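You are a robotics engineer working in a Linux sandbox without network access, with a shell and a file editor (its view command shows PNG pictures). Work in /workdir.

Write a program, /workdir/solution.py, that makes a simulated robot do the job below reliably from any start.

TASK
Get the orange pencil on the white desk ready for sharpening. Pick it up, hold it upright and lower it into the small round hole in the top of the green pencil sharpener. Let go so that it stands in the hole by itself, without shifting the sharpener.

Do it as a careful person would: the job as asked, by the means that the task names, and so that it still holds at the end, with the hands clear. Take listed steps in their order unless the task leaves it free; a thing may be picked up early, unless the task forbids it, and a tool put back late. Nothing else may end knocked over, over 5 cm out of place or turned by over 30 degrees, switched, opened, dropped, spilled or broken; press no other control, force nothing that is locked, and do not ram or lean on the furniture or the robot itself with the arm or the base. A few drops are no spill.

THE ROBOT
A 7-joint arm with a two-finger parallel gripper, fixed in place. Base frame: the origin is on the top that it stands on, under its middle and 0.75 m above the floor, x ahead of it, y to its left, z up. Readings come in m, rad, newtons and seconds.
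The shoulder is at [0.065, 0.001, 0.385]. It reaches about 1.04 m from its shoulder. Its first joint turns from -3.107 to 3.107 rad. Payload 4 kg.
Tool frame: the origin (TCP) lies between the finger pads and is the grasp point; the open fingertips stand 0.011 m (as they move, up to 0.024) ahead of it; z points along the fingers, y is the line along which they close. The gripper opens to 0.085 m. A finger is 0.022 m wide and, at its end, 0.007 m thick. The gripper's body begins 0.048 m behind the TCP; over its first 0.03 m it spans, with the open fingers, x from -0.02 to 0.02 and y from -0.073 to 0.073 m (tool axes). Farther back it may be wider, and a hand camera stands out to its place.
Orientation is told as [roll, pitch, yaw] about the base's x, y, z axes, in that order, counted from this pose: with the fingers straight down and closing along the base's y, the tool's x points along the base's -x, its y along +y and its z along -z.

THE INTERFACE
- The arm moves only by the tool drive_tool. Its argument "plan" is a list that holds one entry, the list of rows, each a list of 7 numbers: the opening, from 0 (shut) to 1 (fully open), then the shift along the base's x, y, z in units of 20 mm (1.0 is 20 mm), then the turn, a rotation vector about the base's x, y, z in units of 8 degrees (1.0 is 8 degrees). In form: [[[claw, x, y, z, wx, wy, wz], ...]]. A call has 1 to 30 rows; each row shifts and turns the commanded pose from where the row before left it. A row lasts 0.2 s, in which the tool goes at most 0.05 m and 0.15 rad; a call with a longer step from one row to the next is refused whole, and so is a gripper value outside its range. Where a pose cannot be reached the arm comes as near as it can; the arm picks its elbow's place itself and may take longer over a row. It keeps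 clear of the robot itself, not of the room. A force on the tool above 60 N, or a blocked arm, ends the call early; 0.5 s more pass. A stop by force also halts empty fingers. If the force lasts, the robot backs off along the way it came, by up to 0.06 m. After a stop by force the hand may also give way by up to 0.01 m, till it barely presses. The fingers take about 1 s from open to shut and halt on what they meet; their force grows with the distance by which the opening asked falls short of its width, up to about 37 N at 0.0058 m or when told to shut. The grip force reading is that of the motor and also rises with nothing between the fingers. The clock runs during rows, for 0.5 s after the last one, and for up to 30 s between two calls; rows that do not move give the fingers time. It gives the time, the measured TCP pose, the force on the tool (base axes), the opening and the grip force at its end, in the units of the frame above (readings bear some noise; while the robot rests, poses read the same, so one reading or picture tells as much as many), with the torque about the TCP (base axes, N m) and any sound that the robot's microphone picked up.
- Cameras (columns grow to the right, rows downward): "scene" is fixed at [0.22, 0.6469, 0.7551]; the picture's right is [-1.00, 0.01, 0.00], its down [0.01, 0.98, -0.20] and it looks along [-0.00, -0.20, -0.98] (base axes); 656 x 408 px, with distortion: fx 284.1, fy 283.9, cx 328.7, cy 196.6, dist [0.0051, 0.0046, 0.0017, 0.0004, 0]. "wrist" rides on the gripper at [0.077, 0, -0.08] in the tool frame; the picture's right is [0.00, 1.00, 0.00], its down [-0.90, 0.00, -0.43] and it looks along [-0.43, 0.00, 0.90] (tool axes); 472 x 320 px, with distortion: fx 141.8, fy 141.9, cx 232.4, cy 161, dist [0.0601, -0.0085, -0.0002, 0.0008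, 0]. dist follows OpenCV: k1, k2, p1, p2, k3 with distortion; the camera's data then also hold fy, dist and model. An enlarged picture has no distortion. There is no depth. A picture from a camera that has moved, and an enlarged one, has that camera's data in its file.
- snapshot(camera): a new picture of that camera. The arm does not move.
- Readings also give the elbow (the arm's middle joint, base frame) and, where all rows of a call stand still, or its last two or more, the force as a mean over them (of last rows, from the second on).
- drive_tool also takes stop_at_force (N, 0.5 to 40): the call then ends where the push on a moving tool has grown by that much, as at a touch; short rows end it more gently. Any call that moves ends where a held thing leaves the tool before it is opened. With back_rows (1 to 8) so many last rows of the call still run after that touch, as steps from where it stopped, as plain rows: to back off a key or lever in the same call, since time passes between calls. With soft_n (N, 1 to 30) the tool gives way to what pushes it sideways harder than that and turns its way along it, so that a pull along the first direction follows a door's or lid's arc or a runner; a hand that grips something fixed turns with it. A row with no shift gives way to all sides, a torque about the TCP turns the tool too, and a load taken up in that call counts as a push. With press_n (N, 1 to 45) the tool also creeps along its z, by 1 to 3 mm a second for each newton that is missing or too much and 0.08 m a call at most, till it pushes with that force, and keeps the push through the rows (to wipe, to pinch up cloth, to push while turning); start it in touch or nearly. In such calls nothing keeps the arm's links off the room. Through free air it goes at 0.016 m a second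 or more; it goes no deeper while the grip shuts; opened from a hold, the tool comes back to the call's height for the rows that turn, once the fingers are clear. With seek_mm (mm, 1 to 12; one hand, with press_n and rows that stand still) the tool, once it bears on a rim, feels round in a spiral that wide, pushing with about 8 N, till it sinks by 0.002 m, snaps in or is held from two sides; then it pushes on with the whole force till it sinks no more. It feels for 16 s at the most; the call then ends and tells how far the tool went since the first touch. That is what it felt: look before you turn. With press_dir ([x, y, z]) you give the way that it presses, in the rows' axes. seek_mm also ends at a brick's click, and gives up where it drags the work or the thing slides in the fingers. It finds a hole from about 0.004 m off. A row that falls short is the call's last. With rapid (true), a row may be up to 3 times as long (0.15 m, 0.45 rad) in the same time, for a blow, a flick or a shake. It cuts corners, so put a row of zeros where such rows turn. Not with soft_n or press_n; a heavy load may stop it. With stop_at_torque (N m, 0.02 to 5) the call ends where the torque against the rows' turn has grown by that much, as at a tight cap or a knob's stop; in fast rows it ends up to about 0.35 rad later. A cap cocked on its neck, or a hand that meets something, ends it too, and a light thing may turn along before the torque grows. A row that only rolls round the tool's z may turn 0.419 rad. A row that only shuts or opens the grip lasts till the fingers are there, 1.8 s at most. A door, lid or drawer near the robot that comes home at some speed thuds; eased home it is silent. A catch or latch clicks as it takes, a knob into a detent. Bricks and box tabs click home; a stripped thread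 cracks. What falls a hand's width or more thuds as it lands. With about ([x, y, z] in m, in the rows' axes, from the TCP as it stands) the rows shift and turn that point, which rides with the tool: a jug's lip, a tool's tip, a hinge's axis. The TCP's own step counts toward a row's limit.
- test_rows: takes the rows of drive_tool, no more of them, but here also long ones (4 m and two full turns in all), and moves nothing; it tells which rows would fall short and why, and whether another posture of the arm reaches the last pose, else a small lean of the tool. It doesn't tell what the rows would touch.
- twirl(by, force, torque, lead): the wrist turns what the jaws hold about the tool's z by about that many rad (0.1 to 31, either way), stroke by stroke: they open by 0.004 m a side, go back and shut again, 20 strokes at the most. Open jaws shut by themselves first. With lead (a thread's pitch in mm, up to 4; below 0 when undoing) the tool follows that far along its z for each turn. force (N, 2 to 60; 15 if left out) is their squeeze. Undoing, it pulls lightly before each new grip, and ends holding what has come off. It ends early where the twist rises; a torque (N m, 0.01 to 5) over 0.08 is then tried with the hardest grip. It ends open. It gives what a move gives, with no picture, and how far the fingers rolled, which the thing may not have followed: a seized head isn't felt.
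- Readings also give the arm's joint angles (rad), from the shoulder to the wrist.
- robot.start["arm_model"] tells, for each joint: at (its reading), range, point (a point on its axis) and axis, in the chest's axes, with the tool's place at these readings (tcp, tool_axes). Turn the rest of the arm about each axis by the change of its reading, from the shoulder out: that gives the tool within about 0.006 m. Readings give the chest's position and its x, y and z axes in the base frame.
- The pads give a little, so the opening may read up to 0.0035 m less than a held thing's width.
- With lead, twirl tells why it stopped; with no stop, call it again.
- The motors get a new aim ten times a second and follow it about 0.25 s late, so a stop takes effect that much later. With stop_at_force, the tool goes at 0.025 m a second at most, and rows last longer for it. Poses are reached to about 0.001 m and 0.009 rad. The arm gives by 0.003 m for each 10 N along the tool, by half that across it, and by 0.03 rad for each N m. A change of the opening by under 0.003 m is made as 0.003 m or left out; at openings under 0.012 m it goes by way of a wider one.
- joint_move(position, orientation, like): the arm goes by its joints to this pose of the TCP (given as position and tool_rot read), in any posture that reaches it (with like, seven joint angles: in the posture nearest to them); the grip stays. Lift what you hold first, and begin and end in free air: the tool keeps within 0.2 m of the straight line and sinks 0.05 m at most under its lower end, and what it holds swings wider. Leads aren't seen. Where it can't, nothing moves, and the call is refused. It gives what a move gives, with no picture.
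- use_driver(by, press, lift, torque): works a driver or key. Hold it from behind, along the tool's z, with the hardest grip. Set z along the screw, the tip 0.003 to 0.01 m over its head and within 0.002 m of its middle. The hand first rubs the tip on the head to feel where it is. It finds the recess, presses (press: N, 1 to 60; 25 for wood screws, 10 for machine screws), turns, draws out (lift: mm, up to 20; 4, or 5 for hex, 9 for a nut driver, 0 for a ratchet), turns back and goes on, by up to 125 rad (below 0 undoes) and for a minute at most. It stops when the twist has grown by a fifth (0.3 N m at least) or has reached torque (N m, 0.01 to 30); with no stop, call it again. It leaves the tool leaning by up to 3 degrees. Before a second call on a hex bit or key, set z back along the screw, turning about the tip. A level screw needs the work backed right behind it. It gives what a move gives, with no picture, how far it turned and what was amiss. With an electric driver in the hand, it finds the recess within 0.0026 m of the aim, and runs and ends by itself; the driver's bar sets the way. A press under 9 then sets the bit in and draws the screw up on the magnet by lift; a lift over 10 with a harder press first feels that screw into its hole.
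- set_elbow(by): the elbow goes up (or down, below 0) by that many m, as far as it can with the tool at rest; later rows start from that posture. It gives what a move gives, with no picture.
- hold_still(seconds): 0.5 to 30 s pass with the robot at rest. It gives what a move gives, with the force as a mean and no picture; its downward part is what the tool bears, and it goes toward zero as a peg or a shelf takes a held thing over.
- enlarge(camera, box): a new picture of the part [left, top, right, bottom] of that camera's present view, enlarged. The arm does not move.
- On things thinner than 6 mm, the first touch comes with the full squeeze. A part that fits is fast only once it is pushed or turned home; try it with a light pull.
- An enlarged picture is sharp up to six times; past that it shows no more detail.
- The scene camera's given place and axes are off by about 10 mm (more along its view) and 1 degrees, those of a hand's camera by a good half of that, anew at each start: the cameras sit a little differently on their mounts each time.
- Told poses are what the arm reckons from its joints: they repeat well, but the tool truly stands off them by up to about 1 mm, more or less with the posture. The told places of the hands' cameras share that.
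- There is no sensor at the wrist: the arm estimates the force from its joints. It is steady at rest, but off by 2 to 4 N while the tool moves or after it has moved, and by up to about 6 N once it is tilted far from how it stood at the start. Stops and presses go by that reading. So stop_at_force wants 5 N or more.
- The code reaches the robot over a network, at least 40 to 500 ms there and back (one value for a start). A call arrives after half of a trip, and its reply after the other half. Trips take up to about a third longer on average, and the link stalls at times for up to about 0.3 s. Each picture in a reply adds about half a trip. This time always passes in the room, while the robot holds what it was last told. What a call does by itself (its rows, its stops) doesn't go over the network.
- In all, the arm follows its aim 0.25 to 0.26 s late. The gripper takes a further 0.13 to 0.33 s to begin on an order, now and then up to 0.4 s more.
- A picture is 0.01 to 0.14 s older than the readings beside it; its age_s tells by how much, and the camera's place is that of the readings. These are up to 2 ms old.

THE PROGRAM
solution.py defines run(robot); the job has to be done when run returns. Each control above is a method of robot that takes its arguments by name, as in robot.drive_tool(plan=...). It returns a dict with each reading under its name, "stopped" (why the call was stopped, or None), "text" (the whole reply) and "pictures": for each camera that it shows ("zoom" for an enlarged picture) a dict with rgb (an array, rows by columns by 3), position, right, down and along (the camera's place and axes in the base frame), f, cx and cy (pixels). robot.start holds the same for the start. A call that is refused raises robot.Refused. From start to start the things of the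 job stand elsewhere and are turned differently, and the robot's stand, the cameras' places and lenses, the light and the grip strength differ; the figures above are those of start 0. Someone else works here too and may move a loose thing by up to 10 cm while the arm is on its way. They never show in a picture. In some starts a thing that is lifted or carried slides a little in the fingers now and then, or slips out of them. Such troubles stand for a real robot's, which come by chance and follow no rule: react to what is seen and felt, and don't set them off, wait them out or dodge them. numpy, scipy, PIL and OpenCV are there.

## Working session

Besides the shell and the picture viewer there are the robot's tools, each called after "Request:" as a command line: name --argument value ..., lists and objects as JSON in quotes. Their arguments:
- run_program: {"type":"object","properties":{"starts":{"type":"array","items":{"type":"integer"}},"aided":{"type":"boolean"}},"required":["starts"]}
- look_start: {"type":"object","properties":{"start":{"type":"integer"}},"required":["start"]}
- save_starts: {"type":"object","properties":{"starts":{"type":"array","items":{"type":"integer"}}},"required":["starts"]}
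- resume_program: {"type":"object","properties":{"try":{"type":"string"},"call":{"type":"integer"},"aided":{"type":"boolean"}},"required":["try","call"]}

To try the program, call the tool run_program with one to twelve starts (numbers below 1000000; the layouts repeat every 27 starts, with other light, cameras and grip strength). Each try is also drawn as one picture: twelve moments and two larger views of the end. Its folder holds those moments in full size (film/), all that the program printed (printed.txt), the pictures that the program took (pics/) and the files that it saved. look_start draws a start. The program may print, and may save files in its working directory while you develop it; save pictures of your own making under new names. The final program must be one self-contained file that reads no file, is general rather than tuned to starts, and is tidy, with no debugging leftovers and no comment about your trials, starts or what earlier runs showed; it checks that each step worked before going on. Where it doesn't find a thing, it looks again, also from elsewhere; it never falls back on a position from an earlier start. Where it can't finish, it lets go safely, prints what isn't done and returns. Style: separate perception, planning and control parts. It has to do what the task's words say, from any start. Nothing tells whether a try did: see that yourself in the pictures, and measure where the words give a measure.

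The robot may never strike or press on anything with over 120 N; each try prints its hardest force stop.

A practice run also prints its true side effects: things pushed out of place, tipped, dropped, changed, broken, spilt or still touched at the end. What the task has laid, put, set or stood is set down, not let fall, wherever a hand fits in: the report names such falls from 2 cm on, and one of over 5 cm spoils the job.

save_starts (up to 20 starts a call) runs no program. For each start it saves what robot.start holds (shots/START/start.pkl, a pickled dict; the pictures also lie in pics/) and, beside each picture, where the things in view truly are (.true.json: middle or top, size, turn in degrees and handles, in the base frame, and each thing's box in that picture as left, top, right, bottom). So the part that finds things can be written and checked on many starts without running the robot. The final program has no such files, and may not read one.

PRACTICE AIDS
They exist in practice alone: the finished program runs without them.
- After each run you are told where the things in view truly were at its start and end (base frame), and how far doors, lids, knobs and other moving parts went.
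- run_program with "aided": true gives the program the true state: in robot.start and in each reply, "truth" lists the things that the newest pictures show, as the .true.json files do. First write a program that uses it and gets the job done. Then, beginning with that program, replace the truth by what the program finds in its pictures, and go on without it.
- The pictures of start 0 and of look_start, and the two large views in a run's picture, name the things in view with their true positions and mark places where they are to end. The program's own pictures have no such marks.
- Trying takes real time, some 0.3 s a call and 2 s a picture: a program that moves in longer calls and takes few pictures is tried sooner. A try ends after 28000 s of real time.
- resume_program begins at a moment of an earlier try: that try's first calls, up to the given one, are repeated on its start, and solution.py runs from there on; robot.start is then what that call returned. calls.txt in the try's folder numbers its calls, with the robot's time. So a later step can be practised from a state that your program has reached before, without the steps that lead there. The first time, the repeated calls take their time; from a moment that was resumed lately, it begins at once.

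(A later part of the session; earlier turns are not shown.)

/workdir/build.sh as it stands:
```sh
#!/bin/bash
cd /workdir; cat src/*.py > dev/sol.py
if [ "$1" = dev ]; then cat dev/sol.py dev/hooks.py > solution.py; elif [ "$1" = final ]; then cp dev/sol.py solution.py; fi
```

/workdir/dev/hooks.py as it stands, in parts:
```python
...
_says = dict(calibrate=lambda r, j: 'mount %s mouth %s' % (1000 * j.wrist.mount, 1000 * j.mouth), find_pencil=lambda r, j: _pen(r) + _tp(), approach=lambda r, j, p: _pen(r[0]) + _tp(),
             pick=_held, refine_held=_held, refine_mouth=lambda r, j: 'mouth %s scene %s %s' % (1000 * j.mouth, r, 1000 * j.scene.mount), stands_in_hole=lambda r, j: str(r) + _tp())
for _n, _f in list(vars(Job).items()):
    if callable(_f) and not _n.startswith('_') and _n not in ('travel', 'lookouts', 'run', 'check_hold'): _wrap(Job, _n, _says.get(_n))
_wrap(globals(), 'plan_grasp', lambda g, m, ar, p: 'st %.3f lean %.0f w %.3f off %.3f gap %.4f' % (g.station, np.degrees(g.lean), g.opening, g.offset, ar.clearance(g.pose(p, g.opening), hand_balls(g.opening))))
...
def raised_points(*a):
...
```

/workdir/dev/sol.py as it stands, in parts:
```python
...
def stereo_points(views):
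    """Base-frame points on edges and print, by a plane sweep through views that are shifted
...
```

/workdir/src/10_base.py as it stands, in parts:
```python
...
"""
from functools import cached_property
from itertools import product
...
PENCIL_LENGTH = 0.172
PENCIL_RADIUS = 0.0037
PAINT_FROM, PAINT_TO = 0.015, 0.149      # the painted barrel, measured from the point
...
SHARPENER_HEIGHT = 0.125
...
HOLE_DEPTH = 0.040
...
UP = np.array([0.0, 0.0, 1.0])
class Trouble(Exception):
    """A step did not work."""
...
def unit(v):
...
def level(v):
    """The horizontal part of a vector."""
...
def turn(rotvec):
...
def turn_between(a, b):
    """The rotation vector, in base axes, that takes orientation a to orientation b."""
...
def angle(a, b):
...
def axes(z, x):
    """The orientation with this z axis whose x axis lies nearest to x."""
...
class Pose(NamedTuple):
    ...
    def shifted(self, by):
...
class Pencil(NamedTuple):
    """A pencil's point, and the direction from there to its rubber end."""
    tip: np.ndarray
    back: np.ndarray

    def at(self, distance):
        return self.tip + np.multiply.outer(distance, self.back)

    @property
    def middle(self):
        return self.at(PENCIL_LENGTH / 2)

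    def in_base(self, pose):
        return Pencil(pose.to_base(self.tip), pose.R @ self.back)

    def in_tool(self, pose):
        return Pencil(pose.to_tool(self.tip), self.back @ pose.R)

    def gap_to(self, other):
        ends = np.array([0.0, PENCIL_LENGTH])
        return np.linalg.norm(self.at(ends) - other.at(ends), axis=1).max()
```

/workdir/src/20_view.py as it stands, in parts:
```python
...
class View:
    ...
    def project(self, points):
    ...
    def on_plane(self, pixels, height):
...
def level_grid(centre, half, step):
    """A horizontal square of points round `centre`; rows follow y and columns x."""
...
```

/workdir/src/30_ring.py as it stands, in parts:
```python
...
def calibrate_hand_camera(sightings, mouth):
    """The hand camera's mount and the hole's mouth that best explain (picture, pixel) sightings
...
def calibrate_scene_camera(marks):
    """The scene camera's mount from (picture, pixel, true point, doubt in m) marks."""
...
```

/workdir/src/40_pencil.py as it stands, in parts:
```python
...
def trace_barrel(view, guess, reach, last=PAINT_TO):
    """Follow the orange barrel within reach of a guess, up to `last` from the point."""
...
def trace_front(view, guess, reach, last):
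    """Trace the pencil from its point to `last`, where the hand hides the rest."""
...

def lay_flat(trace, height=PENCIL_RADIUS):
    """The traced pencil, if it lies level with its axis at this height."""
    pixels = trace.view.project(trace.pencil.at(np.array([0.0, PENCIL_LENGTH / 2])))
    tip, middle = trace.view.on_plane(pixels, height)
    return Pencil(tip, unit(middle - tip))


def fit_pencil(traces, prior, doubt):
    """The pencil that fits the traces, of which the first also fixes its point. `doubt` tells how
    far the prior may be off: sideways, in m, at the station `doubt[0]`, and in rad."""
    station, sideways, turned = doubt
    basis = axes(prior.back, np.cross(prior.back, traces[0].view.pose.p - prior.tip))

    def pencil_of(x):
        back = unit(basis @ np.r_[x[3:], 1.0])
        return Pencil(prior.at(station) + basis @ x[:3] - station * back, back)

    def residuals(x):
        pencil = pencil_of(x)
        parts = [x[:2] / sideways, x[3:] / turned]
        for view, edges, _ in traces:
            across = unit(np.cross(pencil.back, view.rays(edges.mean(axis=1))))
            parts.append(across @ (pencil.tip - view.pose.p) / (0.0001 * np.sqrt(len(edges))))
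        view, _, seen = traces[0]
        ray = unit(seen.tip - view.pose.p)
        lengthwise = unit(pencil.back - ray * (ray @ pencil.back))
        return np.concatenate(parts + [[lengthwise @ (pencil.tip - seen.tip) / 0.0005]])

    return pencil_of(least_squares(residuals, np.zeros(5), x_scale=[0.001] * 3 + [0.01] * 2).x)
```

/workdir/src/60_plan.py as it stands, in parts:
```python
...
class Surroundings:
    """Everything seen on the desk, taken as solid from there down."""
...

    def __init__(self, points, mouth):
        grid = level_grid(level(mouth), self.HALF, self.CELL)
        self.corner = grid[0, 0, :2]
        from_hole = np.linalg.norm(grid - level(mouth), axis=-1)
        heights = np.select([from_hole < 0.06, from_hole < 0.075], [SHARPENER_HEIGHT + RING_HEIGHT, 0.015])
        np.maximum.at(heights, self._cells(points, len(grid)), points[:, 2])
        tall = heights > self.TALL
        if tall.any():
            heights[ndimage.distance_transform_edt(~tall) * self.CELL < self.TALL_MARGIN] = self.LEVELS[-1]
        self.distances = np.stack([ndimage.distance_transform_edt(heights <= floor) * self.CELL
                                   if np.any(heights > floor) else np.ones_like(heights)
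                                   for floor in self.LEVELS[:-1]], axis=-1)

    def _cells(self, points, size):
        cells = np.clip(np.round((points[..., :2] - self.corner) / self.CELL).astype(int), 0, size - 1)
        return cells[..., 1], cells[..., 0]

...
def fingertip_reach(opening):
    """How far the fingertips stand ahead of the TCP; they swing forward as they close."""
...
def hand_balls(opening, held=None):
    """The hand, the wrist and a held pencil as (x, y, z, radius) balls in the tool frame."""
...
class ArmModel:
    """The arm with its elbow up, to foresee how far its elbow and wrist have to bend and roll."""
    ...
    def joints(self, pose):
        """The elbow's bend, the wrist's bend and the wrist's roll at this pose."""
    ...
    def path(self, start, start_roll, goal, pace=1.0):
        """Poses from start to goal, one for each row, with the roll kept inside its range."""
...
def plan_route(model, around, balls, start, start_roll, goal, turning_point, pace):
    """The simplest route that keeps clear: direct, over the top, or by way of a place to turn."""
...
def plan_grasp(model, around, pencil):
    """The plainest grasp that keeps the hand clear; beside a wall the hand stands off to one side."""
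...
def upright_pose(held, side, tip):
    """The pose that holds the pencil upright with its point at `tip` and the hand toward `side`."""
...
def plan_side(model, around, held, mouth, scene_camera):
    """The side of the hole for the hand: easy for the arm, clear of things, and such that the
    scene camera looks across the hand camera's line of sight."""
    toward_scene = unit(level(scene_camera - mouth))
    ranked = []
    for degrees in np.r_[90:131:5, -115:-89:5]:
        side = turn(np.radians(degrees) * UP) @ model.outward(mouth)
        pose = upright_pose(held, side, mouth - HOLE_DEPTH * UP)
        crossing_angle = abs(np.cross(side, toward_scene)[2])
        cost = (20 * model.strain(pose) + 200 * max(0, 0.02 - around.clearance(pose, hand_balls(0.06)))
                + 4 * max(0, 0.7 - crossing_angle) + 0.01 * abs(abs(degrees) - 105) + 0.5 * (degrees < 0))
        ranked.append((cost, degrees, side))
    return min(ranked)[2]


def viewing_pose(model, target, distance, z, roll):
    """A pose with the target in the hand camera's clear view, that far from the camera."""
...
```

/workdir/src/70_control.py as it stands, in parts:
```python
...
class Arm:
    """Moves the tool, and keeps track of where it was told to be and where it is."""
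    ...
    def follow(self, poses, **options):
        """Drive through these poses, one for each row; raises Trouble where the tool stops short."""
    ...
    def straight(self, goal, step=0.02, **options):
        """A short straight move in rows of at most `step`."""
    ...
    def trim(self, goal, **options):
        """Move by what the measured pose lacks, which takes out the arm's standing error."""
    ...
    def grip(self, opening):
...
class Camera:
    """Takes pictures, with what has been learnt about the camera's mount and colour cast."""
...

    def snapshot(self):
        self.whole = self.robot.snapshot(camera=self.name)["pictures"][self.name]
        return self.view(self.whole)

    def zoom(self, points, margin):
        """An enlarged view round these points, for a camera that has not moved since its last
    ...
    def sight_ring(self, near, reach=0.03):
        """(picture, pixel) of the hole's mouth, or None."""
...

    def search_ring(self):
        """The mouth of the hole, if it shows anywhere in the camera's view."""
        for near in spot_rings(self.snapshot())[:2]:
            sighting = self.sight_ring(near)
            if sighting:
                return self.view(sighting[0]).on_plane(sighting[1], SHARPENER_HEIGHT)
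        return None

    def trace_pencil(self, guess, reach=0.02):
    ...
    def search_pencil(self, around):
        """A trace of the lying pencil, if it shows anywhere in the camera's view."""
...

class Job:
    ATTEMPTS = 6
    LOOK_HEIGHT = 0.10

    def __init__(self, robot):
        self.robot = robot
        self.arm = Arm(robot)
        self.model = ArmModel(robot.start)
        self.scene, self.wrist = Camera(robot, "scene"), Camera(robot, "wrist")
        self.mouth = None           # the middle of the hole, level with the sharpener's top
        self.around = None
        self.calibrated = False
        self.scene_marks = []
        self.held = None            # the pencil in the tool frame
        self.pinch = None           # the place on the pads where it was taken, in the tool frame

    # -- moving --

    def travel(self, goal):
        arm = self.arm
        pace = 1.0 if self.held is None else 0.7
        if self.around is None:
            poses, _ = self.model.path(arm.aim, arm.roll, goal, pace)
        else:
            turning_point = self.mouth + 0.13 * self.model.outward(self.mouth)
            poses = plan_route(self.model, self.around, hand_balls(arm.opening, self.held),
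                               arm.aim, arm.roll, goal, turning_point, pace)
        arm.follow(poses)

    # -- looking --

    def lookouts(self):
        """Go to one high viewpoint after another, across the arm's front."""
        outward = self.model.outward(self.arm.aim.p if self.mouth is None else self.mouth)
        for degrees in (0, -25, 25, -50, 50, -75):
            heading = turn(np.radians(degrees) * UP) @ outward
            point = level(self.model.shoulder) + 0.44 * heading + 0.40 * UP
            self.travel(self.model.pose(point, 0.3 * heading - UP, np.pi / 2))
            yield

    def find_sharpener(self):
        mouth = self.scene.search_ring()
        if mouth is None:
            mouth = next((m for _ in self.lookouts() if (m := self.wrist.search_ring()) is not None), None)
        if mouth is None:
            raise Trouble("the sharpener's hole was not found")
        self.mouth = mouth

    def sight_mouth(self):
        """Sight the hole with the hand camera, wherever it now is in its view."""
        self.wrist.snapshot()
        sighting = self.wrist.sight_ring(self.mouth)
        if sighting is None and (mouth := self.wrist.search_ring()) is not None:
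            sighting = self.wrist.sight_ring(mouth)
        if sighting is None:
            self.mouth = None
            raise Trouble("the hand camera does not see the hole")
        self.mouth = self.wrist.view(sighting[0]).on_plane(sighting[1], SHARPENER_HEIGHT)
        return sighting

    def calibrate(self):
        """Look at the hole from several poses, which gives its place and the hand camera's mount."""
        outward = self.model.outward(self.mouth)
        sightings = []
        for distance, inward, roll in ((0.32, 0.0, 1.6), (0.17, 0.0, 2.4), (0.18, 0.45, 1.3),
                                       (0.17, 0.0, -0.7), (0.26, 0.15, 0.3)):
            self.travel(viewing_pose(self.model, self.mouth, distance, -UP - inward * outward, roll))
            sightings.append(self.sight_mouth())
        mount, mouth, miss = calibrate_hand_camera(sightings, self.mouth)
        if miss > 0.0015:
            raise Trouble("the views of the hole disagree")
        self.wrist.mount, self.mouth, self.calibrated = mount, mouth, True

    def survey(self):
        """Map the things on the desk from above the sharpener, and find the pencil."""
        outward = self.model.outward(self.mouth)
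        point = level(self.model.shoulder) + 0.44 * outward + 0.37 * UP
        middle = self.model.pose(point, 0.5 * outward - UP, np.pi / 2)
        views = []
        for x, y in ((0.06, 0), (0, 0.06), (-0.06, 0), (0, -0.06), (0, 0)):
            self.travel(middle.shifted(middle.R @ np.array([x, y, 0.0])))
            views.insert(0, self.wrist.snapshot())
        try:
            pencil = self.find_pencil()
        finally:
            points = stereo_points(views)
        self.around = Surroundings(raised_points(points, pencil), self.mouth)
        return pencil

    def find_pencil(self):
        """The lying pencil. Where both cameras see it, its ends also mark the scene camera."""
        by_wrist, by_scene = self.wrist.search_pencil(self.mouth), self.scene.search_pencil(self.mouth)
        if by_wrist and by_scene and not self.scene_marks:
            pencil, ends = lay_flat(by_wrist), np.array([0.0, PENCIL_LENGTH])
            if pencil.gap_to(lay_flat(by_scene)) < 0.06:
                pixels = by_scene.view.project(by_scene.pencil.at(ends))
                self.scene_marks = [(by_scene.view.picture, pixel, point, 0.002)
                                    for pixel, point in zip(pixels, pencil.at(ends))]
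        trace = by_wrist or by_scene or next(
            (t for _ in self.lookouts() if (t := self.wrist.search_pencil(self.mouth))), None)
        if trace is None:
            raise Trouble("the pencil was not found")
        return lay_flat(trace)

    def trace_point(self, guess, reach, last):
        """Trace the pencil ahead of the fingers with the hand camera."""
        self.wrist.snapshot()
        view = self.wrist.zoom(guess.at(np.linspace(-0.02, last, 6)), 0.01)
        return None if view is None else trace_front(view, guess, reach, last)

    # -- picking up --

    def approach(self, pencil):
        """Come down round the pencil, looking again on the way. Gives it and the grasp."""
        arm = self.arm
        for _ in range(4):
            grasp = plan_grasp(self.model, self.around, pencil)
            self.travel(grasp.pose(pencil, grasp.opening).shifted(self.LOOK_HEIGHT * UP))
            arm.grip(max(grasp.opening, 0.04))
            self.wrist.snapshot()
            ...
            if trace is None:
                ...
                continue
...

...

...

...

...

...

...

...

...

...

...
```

View /workdir/runs/005_start7/film.png

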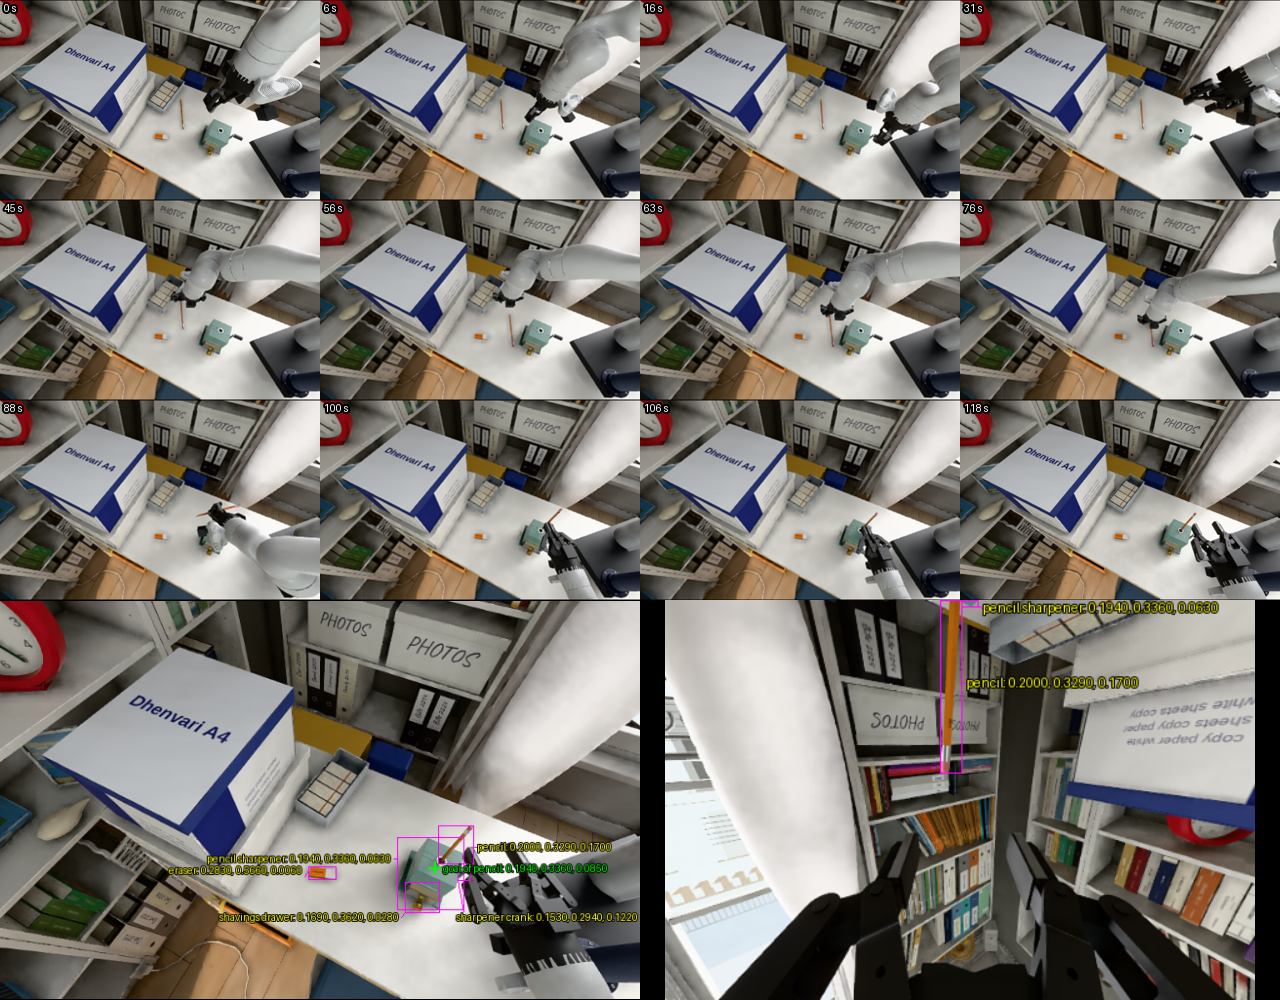

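```bash
cd /workdir && cp -r src src_v1 && python - <<'EOF'
import re
p='src/40_pencil.py'; s=open(p).read()
old=s[s.index('def lay_flat('):s.index('def fit_pencil(')]
new='''def lay_like(trace, like=ON_DESK):
    """The traced pencil, if it rests on the same plane as the pencil `like`."""
    normal = axes(like.back, UP)[:, 0]
    eye = trace.view.pose.p
    rays = trace.pencil.at(np.array([0.0, PENCIL_LENGTH / 2])) - eye
    tip, middle = eye + rays * ((like.tip - eye) @ normal / (rays @ normal))[:, None]
    return Pencil(tip, unit(middle - tip))


def trace_standing(view, mouth):
    """Whether the orange barrel rises from the mouth of the hole, about upright."""
    trace = trace_barrel(view, Pencil(mouth - 0.012 * UP, UP), 0.022, 0.12)
    return (trace is not None and np.linalg.norm(trace.pencil.at(0.012) - mouth) < 0.007
            and angle(trace.pencil.back, UP) < np.radians(14))


'''
s=s.replace(old,new)
open(p,'w').write(s)
p='src/10_base.py'; s=open(p).read()
s=s.rstrip('\n')+'''


ON_DESK = Pencil(PENCIL_RADIUS * UP, np.array([1.0, 0.0, 0.0]))


'''
open(p,'w').write(s)

p='src/60_plan.py'; s=open(p).read()
s=s.replace('''    def __init__(self, points, mouth):
        grid''','''    def __init__(self, points, mouth):
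        self.points, self.mouth = points, mouth
        grid''')
s=s.replace('''    def _cells(self''','''    def with_sharpener_at(self, mouth):
        its_own = np.linalg.norm(level(self.points - self.mouth), axis=1) < 0.1
        return Surroundings(self.points + np.outer(its_own, level(mouth - self.mouth)), mouth)

    def with_standing_pencil(self):
        top = level_grid(self.mouth + (PENCIL_LENGTH - HOLE_DEPTH) * UP, 0.009, self.CELL)
        return Surroundings(np.vstack([self.points, top.reshape(-1, 3)]), self.mouth)

    def _cells(self''')
s=s.replace("np.r_[90:131:5, -115:-89:5]","np.r_[85:121:5, -115:-84:5]")
open(p,'w').write(s)

p='src/70_control.py'; s=open(p).read()
head=s[:s.index('class Job:')]
job='''class Job:
    """The steps of the job. Each raises Trouble where it did not work; `run` then backs off and
    goes on from the state that it finds."""
    ATTEMPTS = 8
    LOOK_HEIGHT = 0.10

    def __init__(self, robot):
        self.robot = robot
        self.arm = Arm(robot)
        self.model = ArmModel(robot.start)
        self.scene, self.wrist = Camera(robot, "scene"), Camera(robot, "wrist")
        self.mouth = None           # the middle of the hole, level with the sharpener's top
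        self.calibrated = False
        self.around = None
        self.scene_ring = None      # the scene camera's last sighting of the mouth
        self.scene_marks = []       # other points that it saw and whose places are known
        self.held = None            # the pencil in the tool frame
        self.pinch = None           # the place on the pads where it was taken, in the tool frame
        self.source = None          # the pose and the grasp with which it was taken
        self.insertions = 0         # tried with the present hold
        self.may_stand = False      # the pencil left the fingers at the hole

    # -- moving --

    def travel(self, goal):
        arm = self.arm
        pace = 1.0 if self.held is None else 0.7
        if self.around is None:
            poses, _ = self.model.path(arm.aim, arm.roll, goal, pace)
        else:
            around = self.around.with_standing_pencil() if self.may_stand else self.around
            turning_point = self.mouth + 0.13 * self.model.outward(self.mouth)
            poses = plan_route(self.model, around, hand_balls(arm.opening, self.held),
                               arm.aim, arm.roll, goal, turning_point, pace)
        arm.follow(poses)

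    def lookouts(self):
        """Go to one high viewpoint after another, across the arm's front."""
        outward = self.model.outward(self.arm.aim.p if self.mouth is None else self.mouth)
        for degrees in (0, -25, 25, -50, 50, -75):
            heading = turn(np.radians(degrees) * UP) @ outward
            point = level(self.model.shoulder) + 0.44 * heading + 0.40 * UP
            self.travel(self.model.pose(point, 0.3 * heading - UP, np.pi / 2))
            yield

    def search(self, look):
        """What `look` first finds from one of the lookouts, or None."""
        return next((found for _ in self.lookouts() if (found := look()) is not None), None)

    # -- finding the sharpener --

    def find_sharpener(self):
        mouth = None if self.calibrated else self.scene.search_ring()
        if mouth is None:
            mouth = self.search(self.wrist.search_ring)
        if mouth is None:
            raise Trouble("the sharpener's hole was not found")
        self.note_mouth(mouth)

    def note_mouth(self, mouth):
        """Take this as the hole's place; tells whether the sharpener has been moved."""
        moved = self.mouth is not None and np.linalg.norm(level(mouth - self.mouth)) > 0.005
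        self.mouth = mouth
        if moved:
            self.scene_ring = None
            if self.around is not None:
                self.around = self.around.with_sharpener_at(mouth)
        return moved

    def sight_mouth(self):
        """Sight the hole with the hand camera, wherever it now is in its view."""
        self.wrist.snapshot()
        sighting = self.wrist.sight_ring(self.mouth)
        if sighting is None and (mouth := self.wrist.search_ring()) is not None:
            sighting = self.wrist.sight_ring(mouth)
        return sighting

    def calibrate(self):
        """Look at the hole from several poses, which gives its place and the hand camera's mount."""
        outward = self.model.outward(self.mouth)
        sightings = []
        for distance, inward, roll in ((0.32, 0.0, 1.6), (0.17, 0.0, 2.4), (0.18, 0.45, 1.3),
                                       (0.17, 0.0, -0.7), (0.26, 0.15, 0.3)):
            self.travel(viewing_pose(self.model, self.mouth, distance, -UP - inward * outward, roll))
            sightings.append(self.sight_mouth())
            if sightings[-1] is None:
                raise Trouble("the hand camera does not see the hole")
            self.mouth = self.wrist.place(sightings[-1])
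        mount, mouth, miss = calibrate_hand_camera(sightings, self.mouth)
        if miss > 0.0015:
            raise Trouble("the views of the hole disagree")
        self.wrist.mount, self.mouth, self.calibrated = mount, mouth, True

    def watch_sharpener(self):
        """Follow the sharpener with the scene camera; tells whether it has been moved."""
        self.scene.snapshot()
        sighting = self.scene.sight_ring(self.mouth, 0.045)
        if sighting is None and (mouth := self.scene.search_ring()) is not None:
            sighting = self.scene.sight_ring(mouth)
        if sighting is None:
            return False
        moved = False
        if self.scene_ring is not None:
            shift = self.scene.place(sighting) - self.scene.place(self.scene_ring)
            moved = np.linalg.norm(shift) > 0.005 and self.note_mouth(self.mouth + shift)
        self.scene_ring = sighting
        return moved

    # -- finding the pencil --

    def survey(self):
        """Map the things on the desk from above the sharpener, and find the pencil."""
        outward = self.model.outward(self.mouth)
        point = level(self.model.shoulder) + 0.44 * outward + 0.37 * UP
        middle = self.model.pose(point, 0.5 * outward - UP, np.pi / 2)
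        views = []
        for x, y in ((0.06, 0), (0, 0.06), (-0.06, 0), (0, -0.06), (0, 0)):
            self.travel(middle.shifted(middle.R @ np.array([x, y, 0.0])))
            views.insert(0, self.wrist.snapshot())
        if (sighting := self.sight_mouth()) is not None:
            if np.linalg.norm(self.wrist.place(sighting) - self.mouth) > 0.005:
                self.note_mouth(self.wrist.place(sighting))
        self.watch_sharpener()
        pencil = self.find_pencil()
        self.around = Surroundings(raised_points(stereo_points(views), pencil), self.mouth)
        return pencil

    def find_pencil(self):
        """The lying pencil. Where both cameras see it, its ends also mark the scene camera."""
        by_wrist, by_scene = self.wrist.search_pencil(self.mouth), self.scene.search_pencil(self.mouth)
        if by_wrist and by_scene and not self.scene_marks:
            pencil, ends = lay_like(by_wrist), np.array([0.0, PENCIL_LENGTH])
            if pencil.gap_to(lay_like(by_scene)) < 0.06:
                pixels = by_scene.view.project(by_scene.pencil.at(ends))
                self.scene_marks = [(by_scene.view.picture, pixel, point, 0.002)
                                    for pixel, point in zip(pixels, pencil.at(ends))]
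        trace = by_wrist or by_scene or self.search(lambda: self.wrist.search_pencil(self.mouth))
        if trace is None:
            raise Trouble("the pencil was not found")
        self.may_stand = False
        return lay_like(trace)

    def trace_point(self, guess, reach, last):
        """Trace the pencil ahead of the fingers with the hand camera."""
        self.wrist.snapshot()
        view = self.wrist.zoom(guess.at(np.linspace(-0.02, last, 6)), 0.01)
        return None if view is None else trace_front(view, guess, reach, last)

    # -- picking up --

    def approach(self, pencil):
        """Come down round the pencil, looking again on the way. Gives it and the grasp."""
        arm = self.arm
        for _ in range(5):
            grasp = plan_grasp(self.model, self.around, pencil)
            self.travel(grasp.pose(pencil, grasp.opening).shifted(self.LOOK_HEIGHT * UP))
            arm.grip(max(grasp.opening, 0.04))
            self.wrist.snapshot()
            trace = self.wrist.trace_pencil(pencil) or self.wrist.search_pencil(self.mouth)
            if trace is None:
                raise Trouble("the pencil is no longer under the hand")
            expected, pencil = pencil, lay_like(trace, pencil)
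            if self.watch_sharpener() or pencil.gap_to(expected) > 0.008:
                continue
            arm.grip(grasp.opening)
            low = grasp.pose(pencil, grasp.opening)
            arm.straight(low.shifted(0.06 * UP))
            arm.straight(low.shifted(0.015 * UP), step=0.005, stop_at_force=10)
            trace = self.trace_point(pencil, 0.008, grasp.station - 0.015)
            if trace and lay_like(trace, pencil).gap_to(pencil) < 0.006:
                arm.trim(low.shifted(0.004 * UP), step=0.004, stop_at_force=10)
                arm.trim(low, step=0.002)
                return pencil, grasp
            arm.straight(low.shifted(self.LOOK_HEIGHT * UP))
        raise Trouble("the pencil does not stay in place")

    def pick(self, pencil):
        arm = self.arm
        pencil, grasp = self.approach(pencil)
        opening = grasp.opening
        while opening > 0.03:       # the fingertips sink as they close, so the hand rises in step
            opening = next(w for w in np.arange(opening, 0.02, -0.001)
                           if w < 0.029 or fingertip_reach(w) > fingertip_reach(opening) + 0.0015)
            arm.trim(grasp.pose(pencil, opening))
            arm.grip(opening)
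        arm.grip(0)
        if not arm.holds_pencil:
            raise Trouble("the fingers closed on nothing")
        drawn = Pencil(pencil.tip + grasp.offset * arm.pose.R[:, 1], pencil.back)
        trace = self.trace_point(drawn, 0.008, grasp.station - 0.015)
        if trace is None:
            raise Trouble("the pencil does not show between the fingers")
        self.held = lay_like(trace, drawn).in_tool(arm.pose)
        self.pinch = self.held.at(grasp.station)
        self.source, self.insertions = arm.pose, 0
        arm.straight(arm.aim.shifted(0.03 * UP), step=0.008)
        self.check_hold()

    def check_hold(self):
        if not self.arm.holds_pencil:
            raise Trouble("the pencil slipped out of the fingers")

    def put_back(self):
        """Lay the held pencil down where it was taken from."""
        arm = self.arm
        self.travel(self.source.shifted(0.05 * UP))
        with suppress(Trouble):     # a touch ends the way down
            arm.straight(self.source.shifted(0.002 * UP), step=0.003, stop_at_force=8)
        self.held = None
        self.back_off()

    # -- inserting --

    @property
    def station(self):
        """How far from its point the pencil is held."""
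        return (self.pinch - self.held.tip) @ self.held.back

    def refine_mouth(self):
        """Bring the hole's place, and the scene camera, into line with the hand camera's view.
        Tells whether the sharpener has been moved."""
        sighting = self.sight_mouth()
        if sighting is None:
            if self.watch_sharpener():
                return True
            raise Trouble("the hole is not under the pencil")
        view = self.wrist.view(sighting[0])
        ray = view.rays(sighting[1])
        nearest = view.pose.p + ray * (ray @ (self.mouth - view.pose.p))
        if np.linalg.norm(nearest - self.mouth) > 0.004:
            return self.note_mouth(self.wrist.place(sighting))
        self.mouth = nearest
        if self.watch_sharpener():
            return True
        if self.scene_ring is not None:
            self.scene.mount = calibrate_scene_camera(self.scene_marks + [(*self.scene_ring, self.mouth, 0.0002)])
        return False

    def refine_held(self):
        """Measure how the pencil now sits in the fingers, with both cameras where they see it."""
        self.check_hold()
        pose = self.arm.pose
        guess = self.held.in_base(pose)
        trace = self.trace_point(guess, 0.008, self.station - 0.015)
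        if trace is None:
            raise Trouble("the pencil's point does not show")
        traces = [trace]
        if self.scene_ring and (view := self.scene.zoom(guess.at(np.linspace(0, PAINT_TO, 4)), 0.02)):
            traces += filter(None, [trace_barrel(view, guess, 0.015)])
        self.held = fit_pencil(traces, guess, (self.station, 0.002, 0.03)).in_tool(pose)

    def hover(self):
        """Carry the pencil upright to above the hole. Gives the side of it that the hand is on."""
        for _ in range(3):
            side = plan_side(self.model, self.around, self.held, self.mouth, self.scene.position)
            self.travel(upright_pose(self.held, side, self.mouth + 0.05 * UP))
            if not self.refine_mouth():
                return side
        raise Trouble("the sharpener does not stay in place")

    def line_up(self, side):
        """Bring the pencil's point to just over the middle of the hole."""
        arm = self.arm
        for _ in range(6):
            self.refine_held()
            goal = upright_pose(self.held, side, self.mouth + 0.012 * UP)
            miss = self.held.in_base(arm.pose).tip - self.held.in_base(goal).tip
            if np.linalg.norm(level(miss)) < 0.001 and abs(miss[2]) < 0.003 and \\
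                    np.linalg.norm(turn_between(arm.pose.R, goal.R)) < 0.02:
                return
            arm.trim(goal, step=0.006)
        raise Trouble("the pencil's point does not settle over the hole")

    def insert(self):
        arm = self.arm
        self.insertions += 1
        side = self.hover()
        self.line_up(side)
        for depth in (0.004, 0.018, HOLE_DEPTH - 0.002):
            arm.trim(upright_pose(self.held, side, self.mouth - depth * UP), step=0.002, stop_at_force=6)
            self.check_hold()
        self.held, self.may_stand = None, True
        self.back_off()

    def stands_in_hole(self):
        """Look from above and to one side whether the pencil stands in the hole."""
        side = unit(level(self.arm.aim.p - self.mouth))
        above = self.mouth + 0.05 * UP
        self.travel(viewing_pose(self.model, above, 0.28, -side - 0.9 * UP, self.model.joints(self.arm.aim)[2]))
        for camera in (self.wrist, self.scene):
            camera.snapshot()
            view = camera.zoom([self.mouth, self.mouth + 0.11 * UP], 0.035)
            if view is not None and trace_standing(view, self.mouth):
                return True
        return False

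    # -- the whole job --

    def back_off(self):
        """Get the hand clear, opening it unless it carries the pencil."""
        arm = self.arm
        if self.held is not None and not arm.holds_pencil:
            self.may_stand = np.linalg.norm(level(self.held.in_base(arm.pose).tip - self.mouth)) < 0.03
            self.held = None
        if self.held is None:
            if arm.opening < 0.02:
                arm.grip(0.02)
            if self.may_stand and np.linalg.norm(level(arm.aim.p - self.mouth)) < 0.06:
                arm.grip(0.06)
                arm.straight(arm.aim.shifted(0.05 * unit(level(-arm.aim.R[:, 2])) + 0.01 * UP), step=0.01)
        arm.straight(arm.aim.shifted(np.clip(0.28 - arm.aim.p[2], 0, 0.10) * UP), step=0.012)

    def attempt(self):
        if not self.calibrated:
            self.find_sharpener()
            self.calibrate()
        if self.held is not None and self.insertions >= 2:
            self.put_back()
        if self.held is None:
            if self.may_stand and self.stands_in_hole():
                return
            self.pick(self.survey())
        self.insert()
        if not self.stands_in_hole():
            raise Trouble("the pencil does not stand in the hole")

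    def run(self):
        faults = (Trouble, self.robot.Refused)
        for _ in range(self.ATTEMPTS):
            try:
                self.attempt()
                print("The pencil stands in the sharpener.")
                return
            except faults as fault:
                print(f"A step failed: {fault}.")
            with suppress(*faults):
                self.back_off()
        if self.held is not None:
            with suppress(*faults):
                self.put_back()
        print("Not done: the pencil is not standing in the sharpener.")


def run(robot):
    Job(robot).run()
'''
head=head.replace('''    def snapshot(self):''','''    @property
    def position(self):
        return self.view(self.whole).pose.p

    def snapshot(self):''')
head=head.replace('''    def search_ring(self):''','''    def place(self, sighting):
        """Where a sighting puts the hole's mouth."""
        return self.view(sighting[0]).on_plane(sighting[1], SHARPENER_HEIGHT)

    def search_ring(self):''')
head=head.replace("return self.view(sighting[0]).on_plane(sighting[1], SHARPENER_HEIGHT)\n        return None","return self.place(sighting)\n        return None")
open(p,'w').write(head+job)
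p='src/10_base.py'; s=open(p).read()
s=s.replace("from functools import cached_property","from contextlib import suppress\nfrom functools import cached_property")
open(p,'w').write(s)

p='dev/hooks.py'; s=open(p).read()
s=s.replace("('travel', 'lookouts', 'run', 'check_hold')","('travel', 'lookouts', 'run', 'check_hold', 'attempt', 'search', 'note_mouth')")
s=s.replace("refine_mouth=lambda r, j: 'mouth %s scene %s %s' % (1000 * j.mouth, r, 1000 * j.scene.mount)","refine_mouth=lambda r, j: 'mouth %s moved %s scene %s %s TRUE %s' % (1000 * j.mouth, r, j.scene_ring is not None, 1000 * j.scene.mount, _S['truth'].get('sharpener hole', {}).get('top')),\n             watch_sharpener=lambda r, j: '%s %s' % (r, j.scene_ring is not None)")
open(p,'w').write(s)
EOF
./build.sh dev && python -c "import solution"
```

```text
(no output)
```

Request:
run_program --starts '[0,1,2,3,4,5,6,8,11,12,15,20]' --aided true

```text
start 0: the program ran to its end; ended at 313 s after 281 calls; force stops 0; side effects: none; picture: runs/006_start0/film.png
truly, at the start (base frame, m): pencil middle [0.359, 0.621, 0.004], turned -18.0 degrees; sharpener hole top [0.23, 0.301, 0.085], turned 45.0 degrees; sharpener crank middle [0.188, 0.259, 0.122], turned to 0.0 degrees (shut 0.0, open 360.0)
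truly, at the end (base frame, m): pencil middle [0.317, 0.582, 0.004], turned -19.0 degrees; sharpener hole top [0.23, 0.301, 0.085], turned 45.0 degrees; eraser middle [0.315, 0.527, 0.006], turned -115.0 degrees; banded card bundle middle [0.488, 0.49, 0.025], turned -143.0 degrees; banded card bundle middle [0.512, 0.458, 0.025], turned -143.0 degrees; studded box lid middle [0.56, 0.716, 0.142], turned -135.0 degrees; shavings drawer middle [0.204, 0.326, 0.028], slid to 0.0 (shut 0.0, open 0.052); paper carton middle [0.548, 0.718, 0.258], turned -135.0 degrees; studded box middle [0.56, 0.716, 0.078], turned -135.0 degrees; banded card bundle middle [0.536, 0.426, 0.025], turned -143.0 degrees; pencil sharpener middle [0.23, 0.301, 0.063], turned -135.0 degrees; card tray middle [0.537, 0.424, 0.025], turned -143.0 degrees; banded card bundle middle [0.56, 0.394, 0.025], turned -143.0 degrees; sharpener crank middle [0.188, 0.259, 0.122], turned to 0.0 degrees (shut 0.0, open 360.0); paper carton lid middle [0.548, 0.718, 0.342], turned -135.0 degrees
truly, parts that move: sharpener crank turns from 0 (shut) to 360 (open) degrees: 0 at the start, 0 to 0 on the way, 0 at the end; shavings drawer slides from 0 (shut) to 52 (open) mm: 0 at the start, 0 to 0 on the way, 0 at the end
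_side az-45 -89 scene az-45 46
  #270 ['hover'] rows 30 t 293.1 p [253.9 321.5 280.6] F [-1.2, -0.7, 0.3] w 0.0068/37 q [0.73, 0.8, 0.63, 2.0, -1.12, 1.71, -0.2] model [2.0, 1.34, -0.4]  
  #271 ['hover'] rows 5 t 294.7 p [248.4 285.9 279.5] F [-1.7, 0.8, -0.8] w 0.0068/36 q [0.53, 0.91, 0.5, 2.0, -1.03, 1.79, -0.03] model [2.0, 1.48, -0.23]  
* watch_sharpener False True
* TROUBLE in ['insert', 'hover', 'refine_mouth'] the hole is not under the pencil
A step failed: the hole is not under the pencil.
  #276 ['back_off'] rows 2 t 296.4 p [248.5 286.  280.9] F [-1.7, 0.0, -0.6] w 0.0068/36 q [0.53, 0.91, 0.5, 2.0, -1.03, 1.79, -0.04] model [2.0, 1.48, -0.23]  
  #277 ['put_back'] rows 30 t 303.1 p [303.1 585.7 179.5] F [0.7, 0.0, -0.3] w 0.0068/36 q [1.66, 1.1, 0.89, 1.07, -0.55, 1.2, -1.28] model [1.06, 1.13, -1.77]  
  #278 ['put_back'] rows 5 t 304.7 p [303.4 585.8  77.3] F [-1.1, -0.4, -0.6] w 0.0068/36 q [1.64, 1.24, 0.82, 1.1, -0.6, 1.03, -1.29] model [1.09, 0.96, -1.83]  
  #279 ['put_back'] rows 17 t 308.7 p [303.  585.4  29. ] F [0.2, 0.3, 1.5] w 0.0068/36 q [1.63, 1.32, 0.81, 1.09, -0.64, 0.97, -1.29] model [1.08, 0.89, -1.86]  
  #280 ['back_off'] rows 1 t 309.9 p [303.  585.4  29. ] F [0.2, 0.3, 1.6] w 0.0202/0 q [1.63, 1.32, 0.81, 1.09, -0.64, 0.97, -1.29] model [1.09, 0.89, -1.86]  
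  #281 ['back_off'] rows 10 t 312.5 p [302.9 585.9 129.5] F [0.1, 0.0, -1.0] w 0.0202/0 q [1.65, 1.17, 0.85, 1.1, -0.56, 1.11, -1.29] model [1.09, 1.04, -1.8]  
Not done: the pencil is not standing in the sharpener.
........................................................................................................................
........................................................................................................................
........................................................................................................................
........................................................................................................................
........................................................................................................................
........................................................................................................................
........................................................................................................................
........................................................................................................................

start 1: the program ran to its end; ended at 122 s after 106 calls; force stops 0; side effects: none; picture: runs/006_start1/film.png
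truly, at the start (base frame, m): pencil middle [0.402, 0.496, 0.004], turned -140.0 degrees; sharpener hole top [0.301, 0.371, 0.085], turned 45.0 degrees; sharpener crank middle [0.259, 0.33, 0.122], turned to 0.0 degrees (shut 0.0, open 360.0); pencil sharpener middle [0.301, 0.371, 0.063], turned -135.0 degrees; shavings drawer middle [0.275, 0.397, 0.028], slid to 0.0 (shut 0.0, open 0.052); eraser middle [0.389, 0.601, 0.006], turned -115.0 degrees
truly, at the end (base frame, m): pencil middle [0.304, 0.363, 0.17], turned 119.0 degrees; sharpener hole top [0.301, 0.371, 0.085], turned 45.0 degrees; sharpener crank middle [0.259, 0.33, 0.122], turned to -0.0 degrees (shut 0.0, open 360.0); pencil sharpener middle [0.301, 0.371, 0.063], turned -135.0 degrees; shavings drawer middle [0.275, 0.397, 0.028], slid to 0.0 (shut 0.0, open 0.052); eraser middle [0.389, 0.601, 0.006], turned -115.0 degrees
truly, parts that move: sharpener crank turns from 0 (shut) to 360 (open) degrees: 0 at the start, 0 to 0 on the way, -0 at the end; shavings drawer slides from 0 (shut) to 52 (open) mm: 0 at the start, 0 to 0 on the way, 0 at the end
71.3 133.8] mid [298.2 371.  219.8] back [  -2.1   -2.6 1000. ] | tip-mouth [-0.1 -0.  11.2] TRUE [0.298, 0.371, 0.224] yaw 68.0 tilt 90 z [0.138, 0.31]
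  #97 ['insert'] rows 9 t 106.4 p [278.4 383.5 194.8] F [0.6, 3.5, 6.2] w 0.0064/30 q [1.52, 1.19, -0.2, 1.44, 1.02, 1.75, 0.32] model [1.43, 1.64, 0.41]  
  #98 ['insert'] rows 8 t 108.7 p [278.5 383.6 180.7] F [-0.2, 1.2, 4.4] w 0.0064/30 q [1.52, 1.23, -0.2, 1.42, 1.02, 1.74, 0.32] model [1.41, 1.63, 0.41]  
  #99 ['insert'] rows 11 t 111.7 p [278.6 383.6 160.9] F [1.0, 1.3, 4.9] w 0.0064/30 q [1.52, 1.26, -0.2, 1.41, 1.02, 1.72, 0.3] model [1.4, 1.61, 0.39]  
  #100 ['back_off'] rows 1 t 113.0 p [278.6 383.5 160.9] F [1.0, 1.4, 5.0] w 0.0200/0 q [1.52, 1.26, -0.2, 1.41, 1.02, 1.72, 0.3] model [1.4, 1.61, 0.39]  
  #101 ['back_off'] rows 1 t 114.5 p [278.6 383.5 160.8] F [1.0, 1.4, 5.0] w 0.0600/0 q [1.52, 1.26, -0.2, 1.41, 1.02, 1.72, 0.3] model [1.4, 1.61, 0.39]  
  #102 ['back_off'] rows 7 t 116.6 p [236.1 411.1 171.1] F [2.2, 3.4, 5.1] w 0.0600/0 q [1.59, 1.28, -0.21, 1.28, 0.98, 1.81, 0.35] model [1.27, 1.71, 0.45]  
  #103 ['back_off'] rows 10 t 119.3 p [235.9 410.5 271.8] F [2.2, 2.4, 4.2] w 0.0600/0 q [1.65, 1.07, -0.09, 1.35, 0.91, 1.83, 0.5] model [1.34, 1.8, 0.55]  
  #104 ['stands_in_hole'] rows 5 t 121.2 p [190.  432.7 330.5] F [1.2, 1.7, 3.1] w 0.0600/0 q [1.57, 0.77, -0.2, 1.32, 0.71, 1.72, 0.46] model [1.31, 1.67, 0.54]  
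* stands_in_hole TrueTRUE [0.304, 0.363, 0.17] yaw 119.0 tilt 82 z [0.085, 0.256]
The pencil stands in the sharpener.
........................................................................................................................
........................................................................................................................
........................................................................................................................
........................................................................................................................
........................................................................................................................
........................................................................................................................
........................................................................................................................
........................................................................................................................

start 2: the program ran to its end; ended at 340 s after 233 calls; force stops 0; side effects: none; picture: runs/006_start2/film.png
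truly, at the start (base frame, m): pencil middle [0.412, 0.435, 0.004], turned -44.0 degrees; sharpener hole top [0.265, 0.407, 0.085], turned 45.0 degrees; paper floor lamp middle [0.516, -0.12, 0.105], turned -45.0 degrees; sharpener crank middle [0.223, 0.365, 0.122], turned to 0.0 degrees (shut 0.0, open 360.0); pencil sharpener middle [0.265, 0.407, 0.063], turned -135.0 degrees
truly, at the end (base frame, m): pencil middle [0.395, 0.424, 0.004], turned -43.0 degrees; sharpener hole top [0.265, 0.407, 0.085], turned 45.0 degrees; pencil sharpener middle [0.265, 0.407, 0.063], turned -135.0 degrees; sharpener crank middle [0.223, 0.365, 0.122], turned to 0.0 degrees (shut 0.0, open 360.0); shavings drawer middle [0.239, 0.432, 0.028], slid to 0.0 (shut 0.0, open 0.052); banded card bundle middle [0.571, 0.532, 0.025], turned -143.0 degrees; banded card bundle middle [0.547, 0.564, 0.025], turned -143.0 degrees; card tray middle [0.573, 0.53, 0.025], turned -143.0 degrees; banded card bundle middle [0.596, 0.5, 0.025], turned -143.0 degrees; banded card bundle middle [0.523, 0.596, 0.025], turned -143.0 degrees
truly, parts that move: sharpener crank turns from 0 (shut) to 360 (open) degrees: 0 at the start, 0 to 0 on the way, 0 at the end; shavings drawer slides from 0 (shut) to 52 (open) mm: 0 at the start, 0 to 0 on the way, 0 at the end
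1.7] | base tip [460.2 364.9  33.3] mid [397.  423.3  33.3] back [-734.1  679.    -0. ] | tip-mouth [195.9 -42.3 -92.7] TRUE [0.395, 0.424, 0.033] yaw -43.0 tilt 18 z [0.028, 0.038]
* plan_side az-45 -76 scene az-45 56
  #222 ['hover'] rows 28 t 318.4 p [281.6 394.3 247.3] F [2.1, 0.5, 1.2] w 0.0068/38 q [0.52, 1.14, 0.13, 1.5, -1.07, 1.8, -0.38] model [1.47, 1.73, -0.44]  
* watch_sharpener False True
* refine_mouth mouth [264.3 407.3 126. ] moved False scene True [ 1.  -0.2  0.3  0.4  1.8 -0.7] TRUE [0.265, 0.407, 0.085]
* TROUBLE in ['insert', 'line_up', 'refine_held'] the pencil's point does not show
A step failed: the pencil's point does not show.
  #229 ['back_off'] rows 4 t 323.9 p [281.5 394.9 279.3] F [1.0, 0.2, -0.2] w 0.0065/38 q [0.48, 1.08, 0.05, 1.5, -1.04, 1.79, -0.45] model [1.49, 1.76, -0.48]  
  #230 ['put_back'] rows 29 t 330.7 p [405.4 411.5  74.2] F [-1.6, -0.4, 0.5] w 0.0065/38 q [1.22, 1.0, 0.49, 1.53, -0.44, 0.73, -1.35] model [1.49, 0.7, -1.84]  
  #231 ['put_back'] rows 17 t 335.0 p [405.3 411.8  26.9] F [-1.4, -1.5, -0.2] w 0.0065/38 q [1.2, 1.09, 0.46, 1.52, -0.47, 0.66, -1.33] model [1.48, 0.63, -1.86]  
  #232 ['back_off'] rows 1 t 336.7 p [405.2 411.8  27.2] F [-1.4, -1.6, -0.2] w 0.0202/0 q [1.2, 1.09, 0.46, 1.52, -0.47, 0.66, -1.33] model [1.48, 0.63, -1.86]  
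  #233 ['back_off'] rows 10 t 339.7 p [405.3 411.6 126.7] F [-0.7, -1.3, 1.5] w 0.0202/0 q [1.25, 0.92, 0.55, 1.52, -0.42, 0.83, -1.35] model [1.48, 0.8, -1.81]  
Not done: the pencil is not standing in the sharpener.
........................................................................................................................
........................................................................................................................
........................................................................................................................
........................................................................................................................
........................................................................................................................
........................................................................................................................
........................................................................................................................
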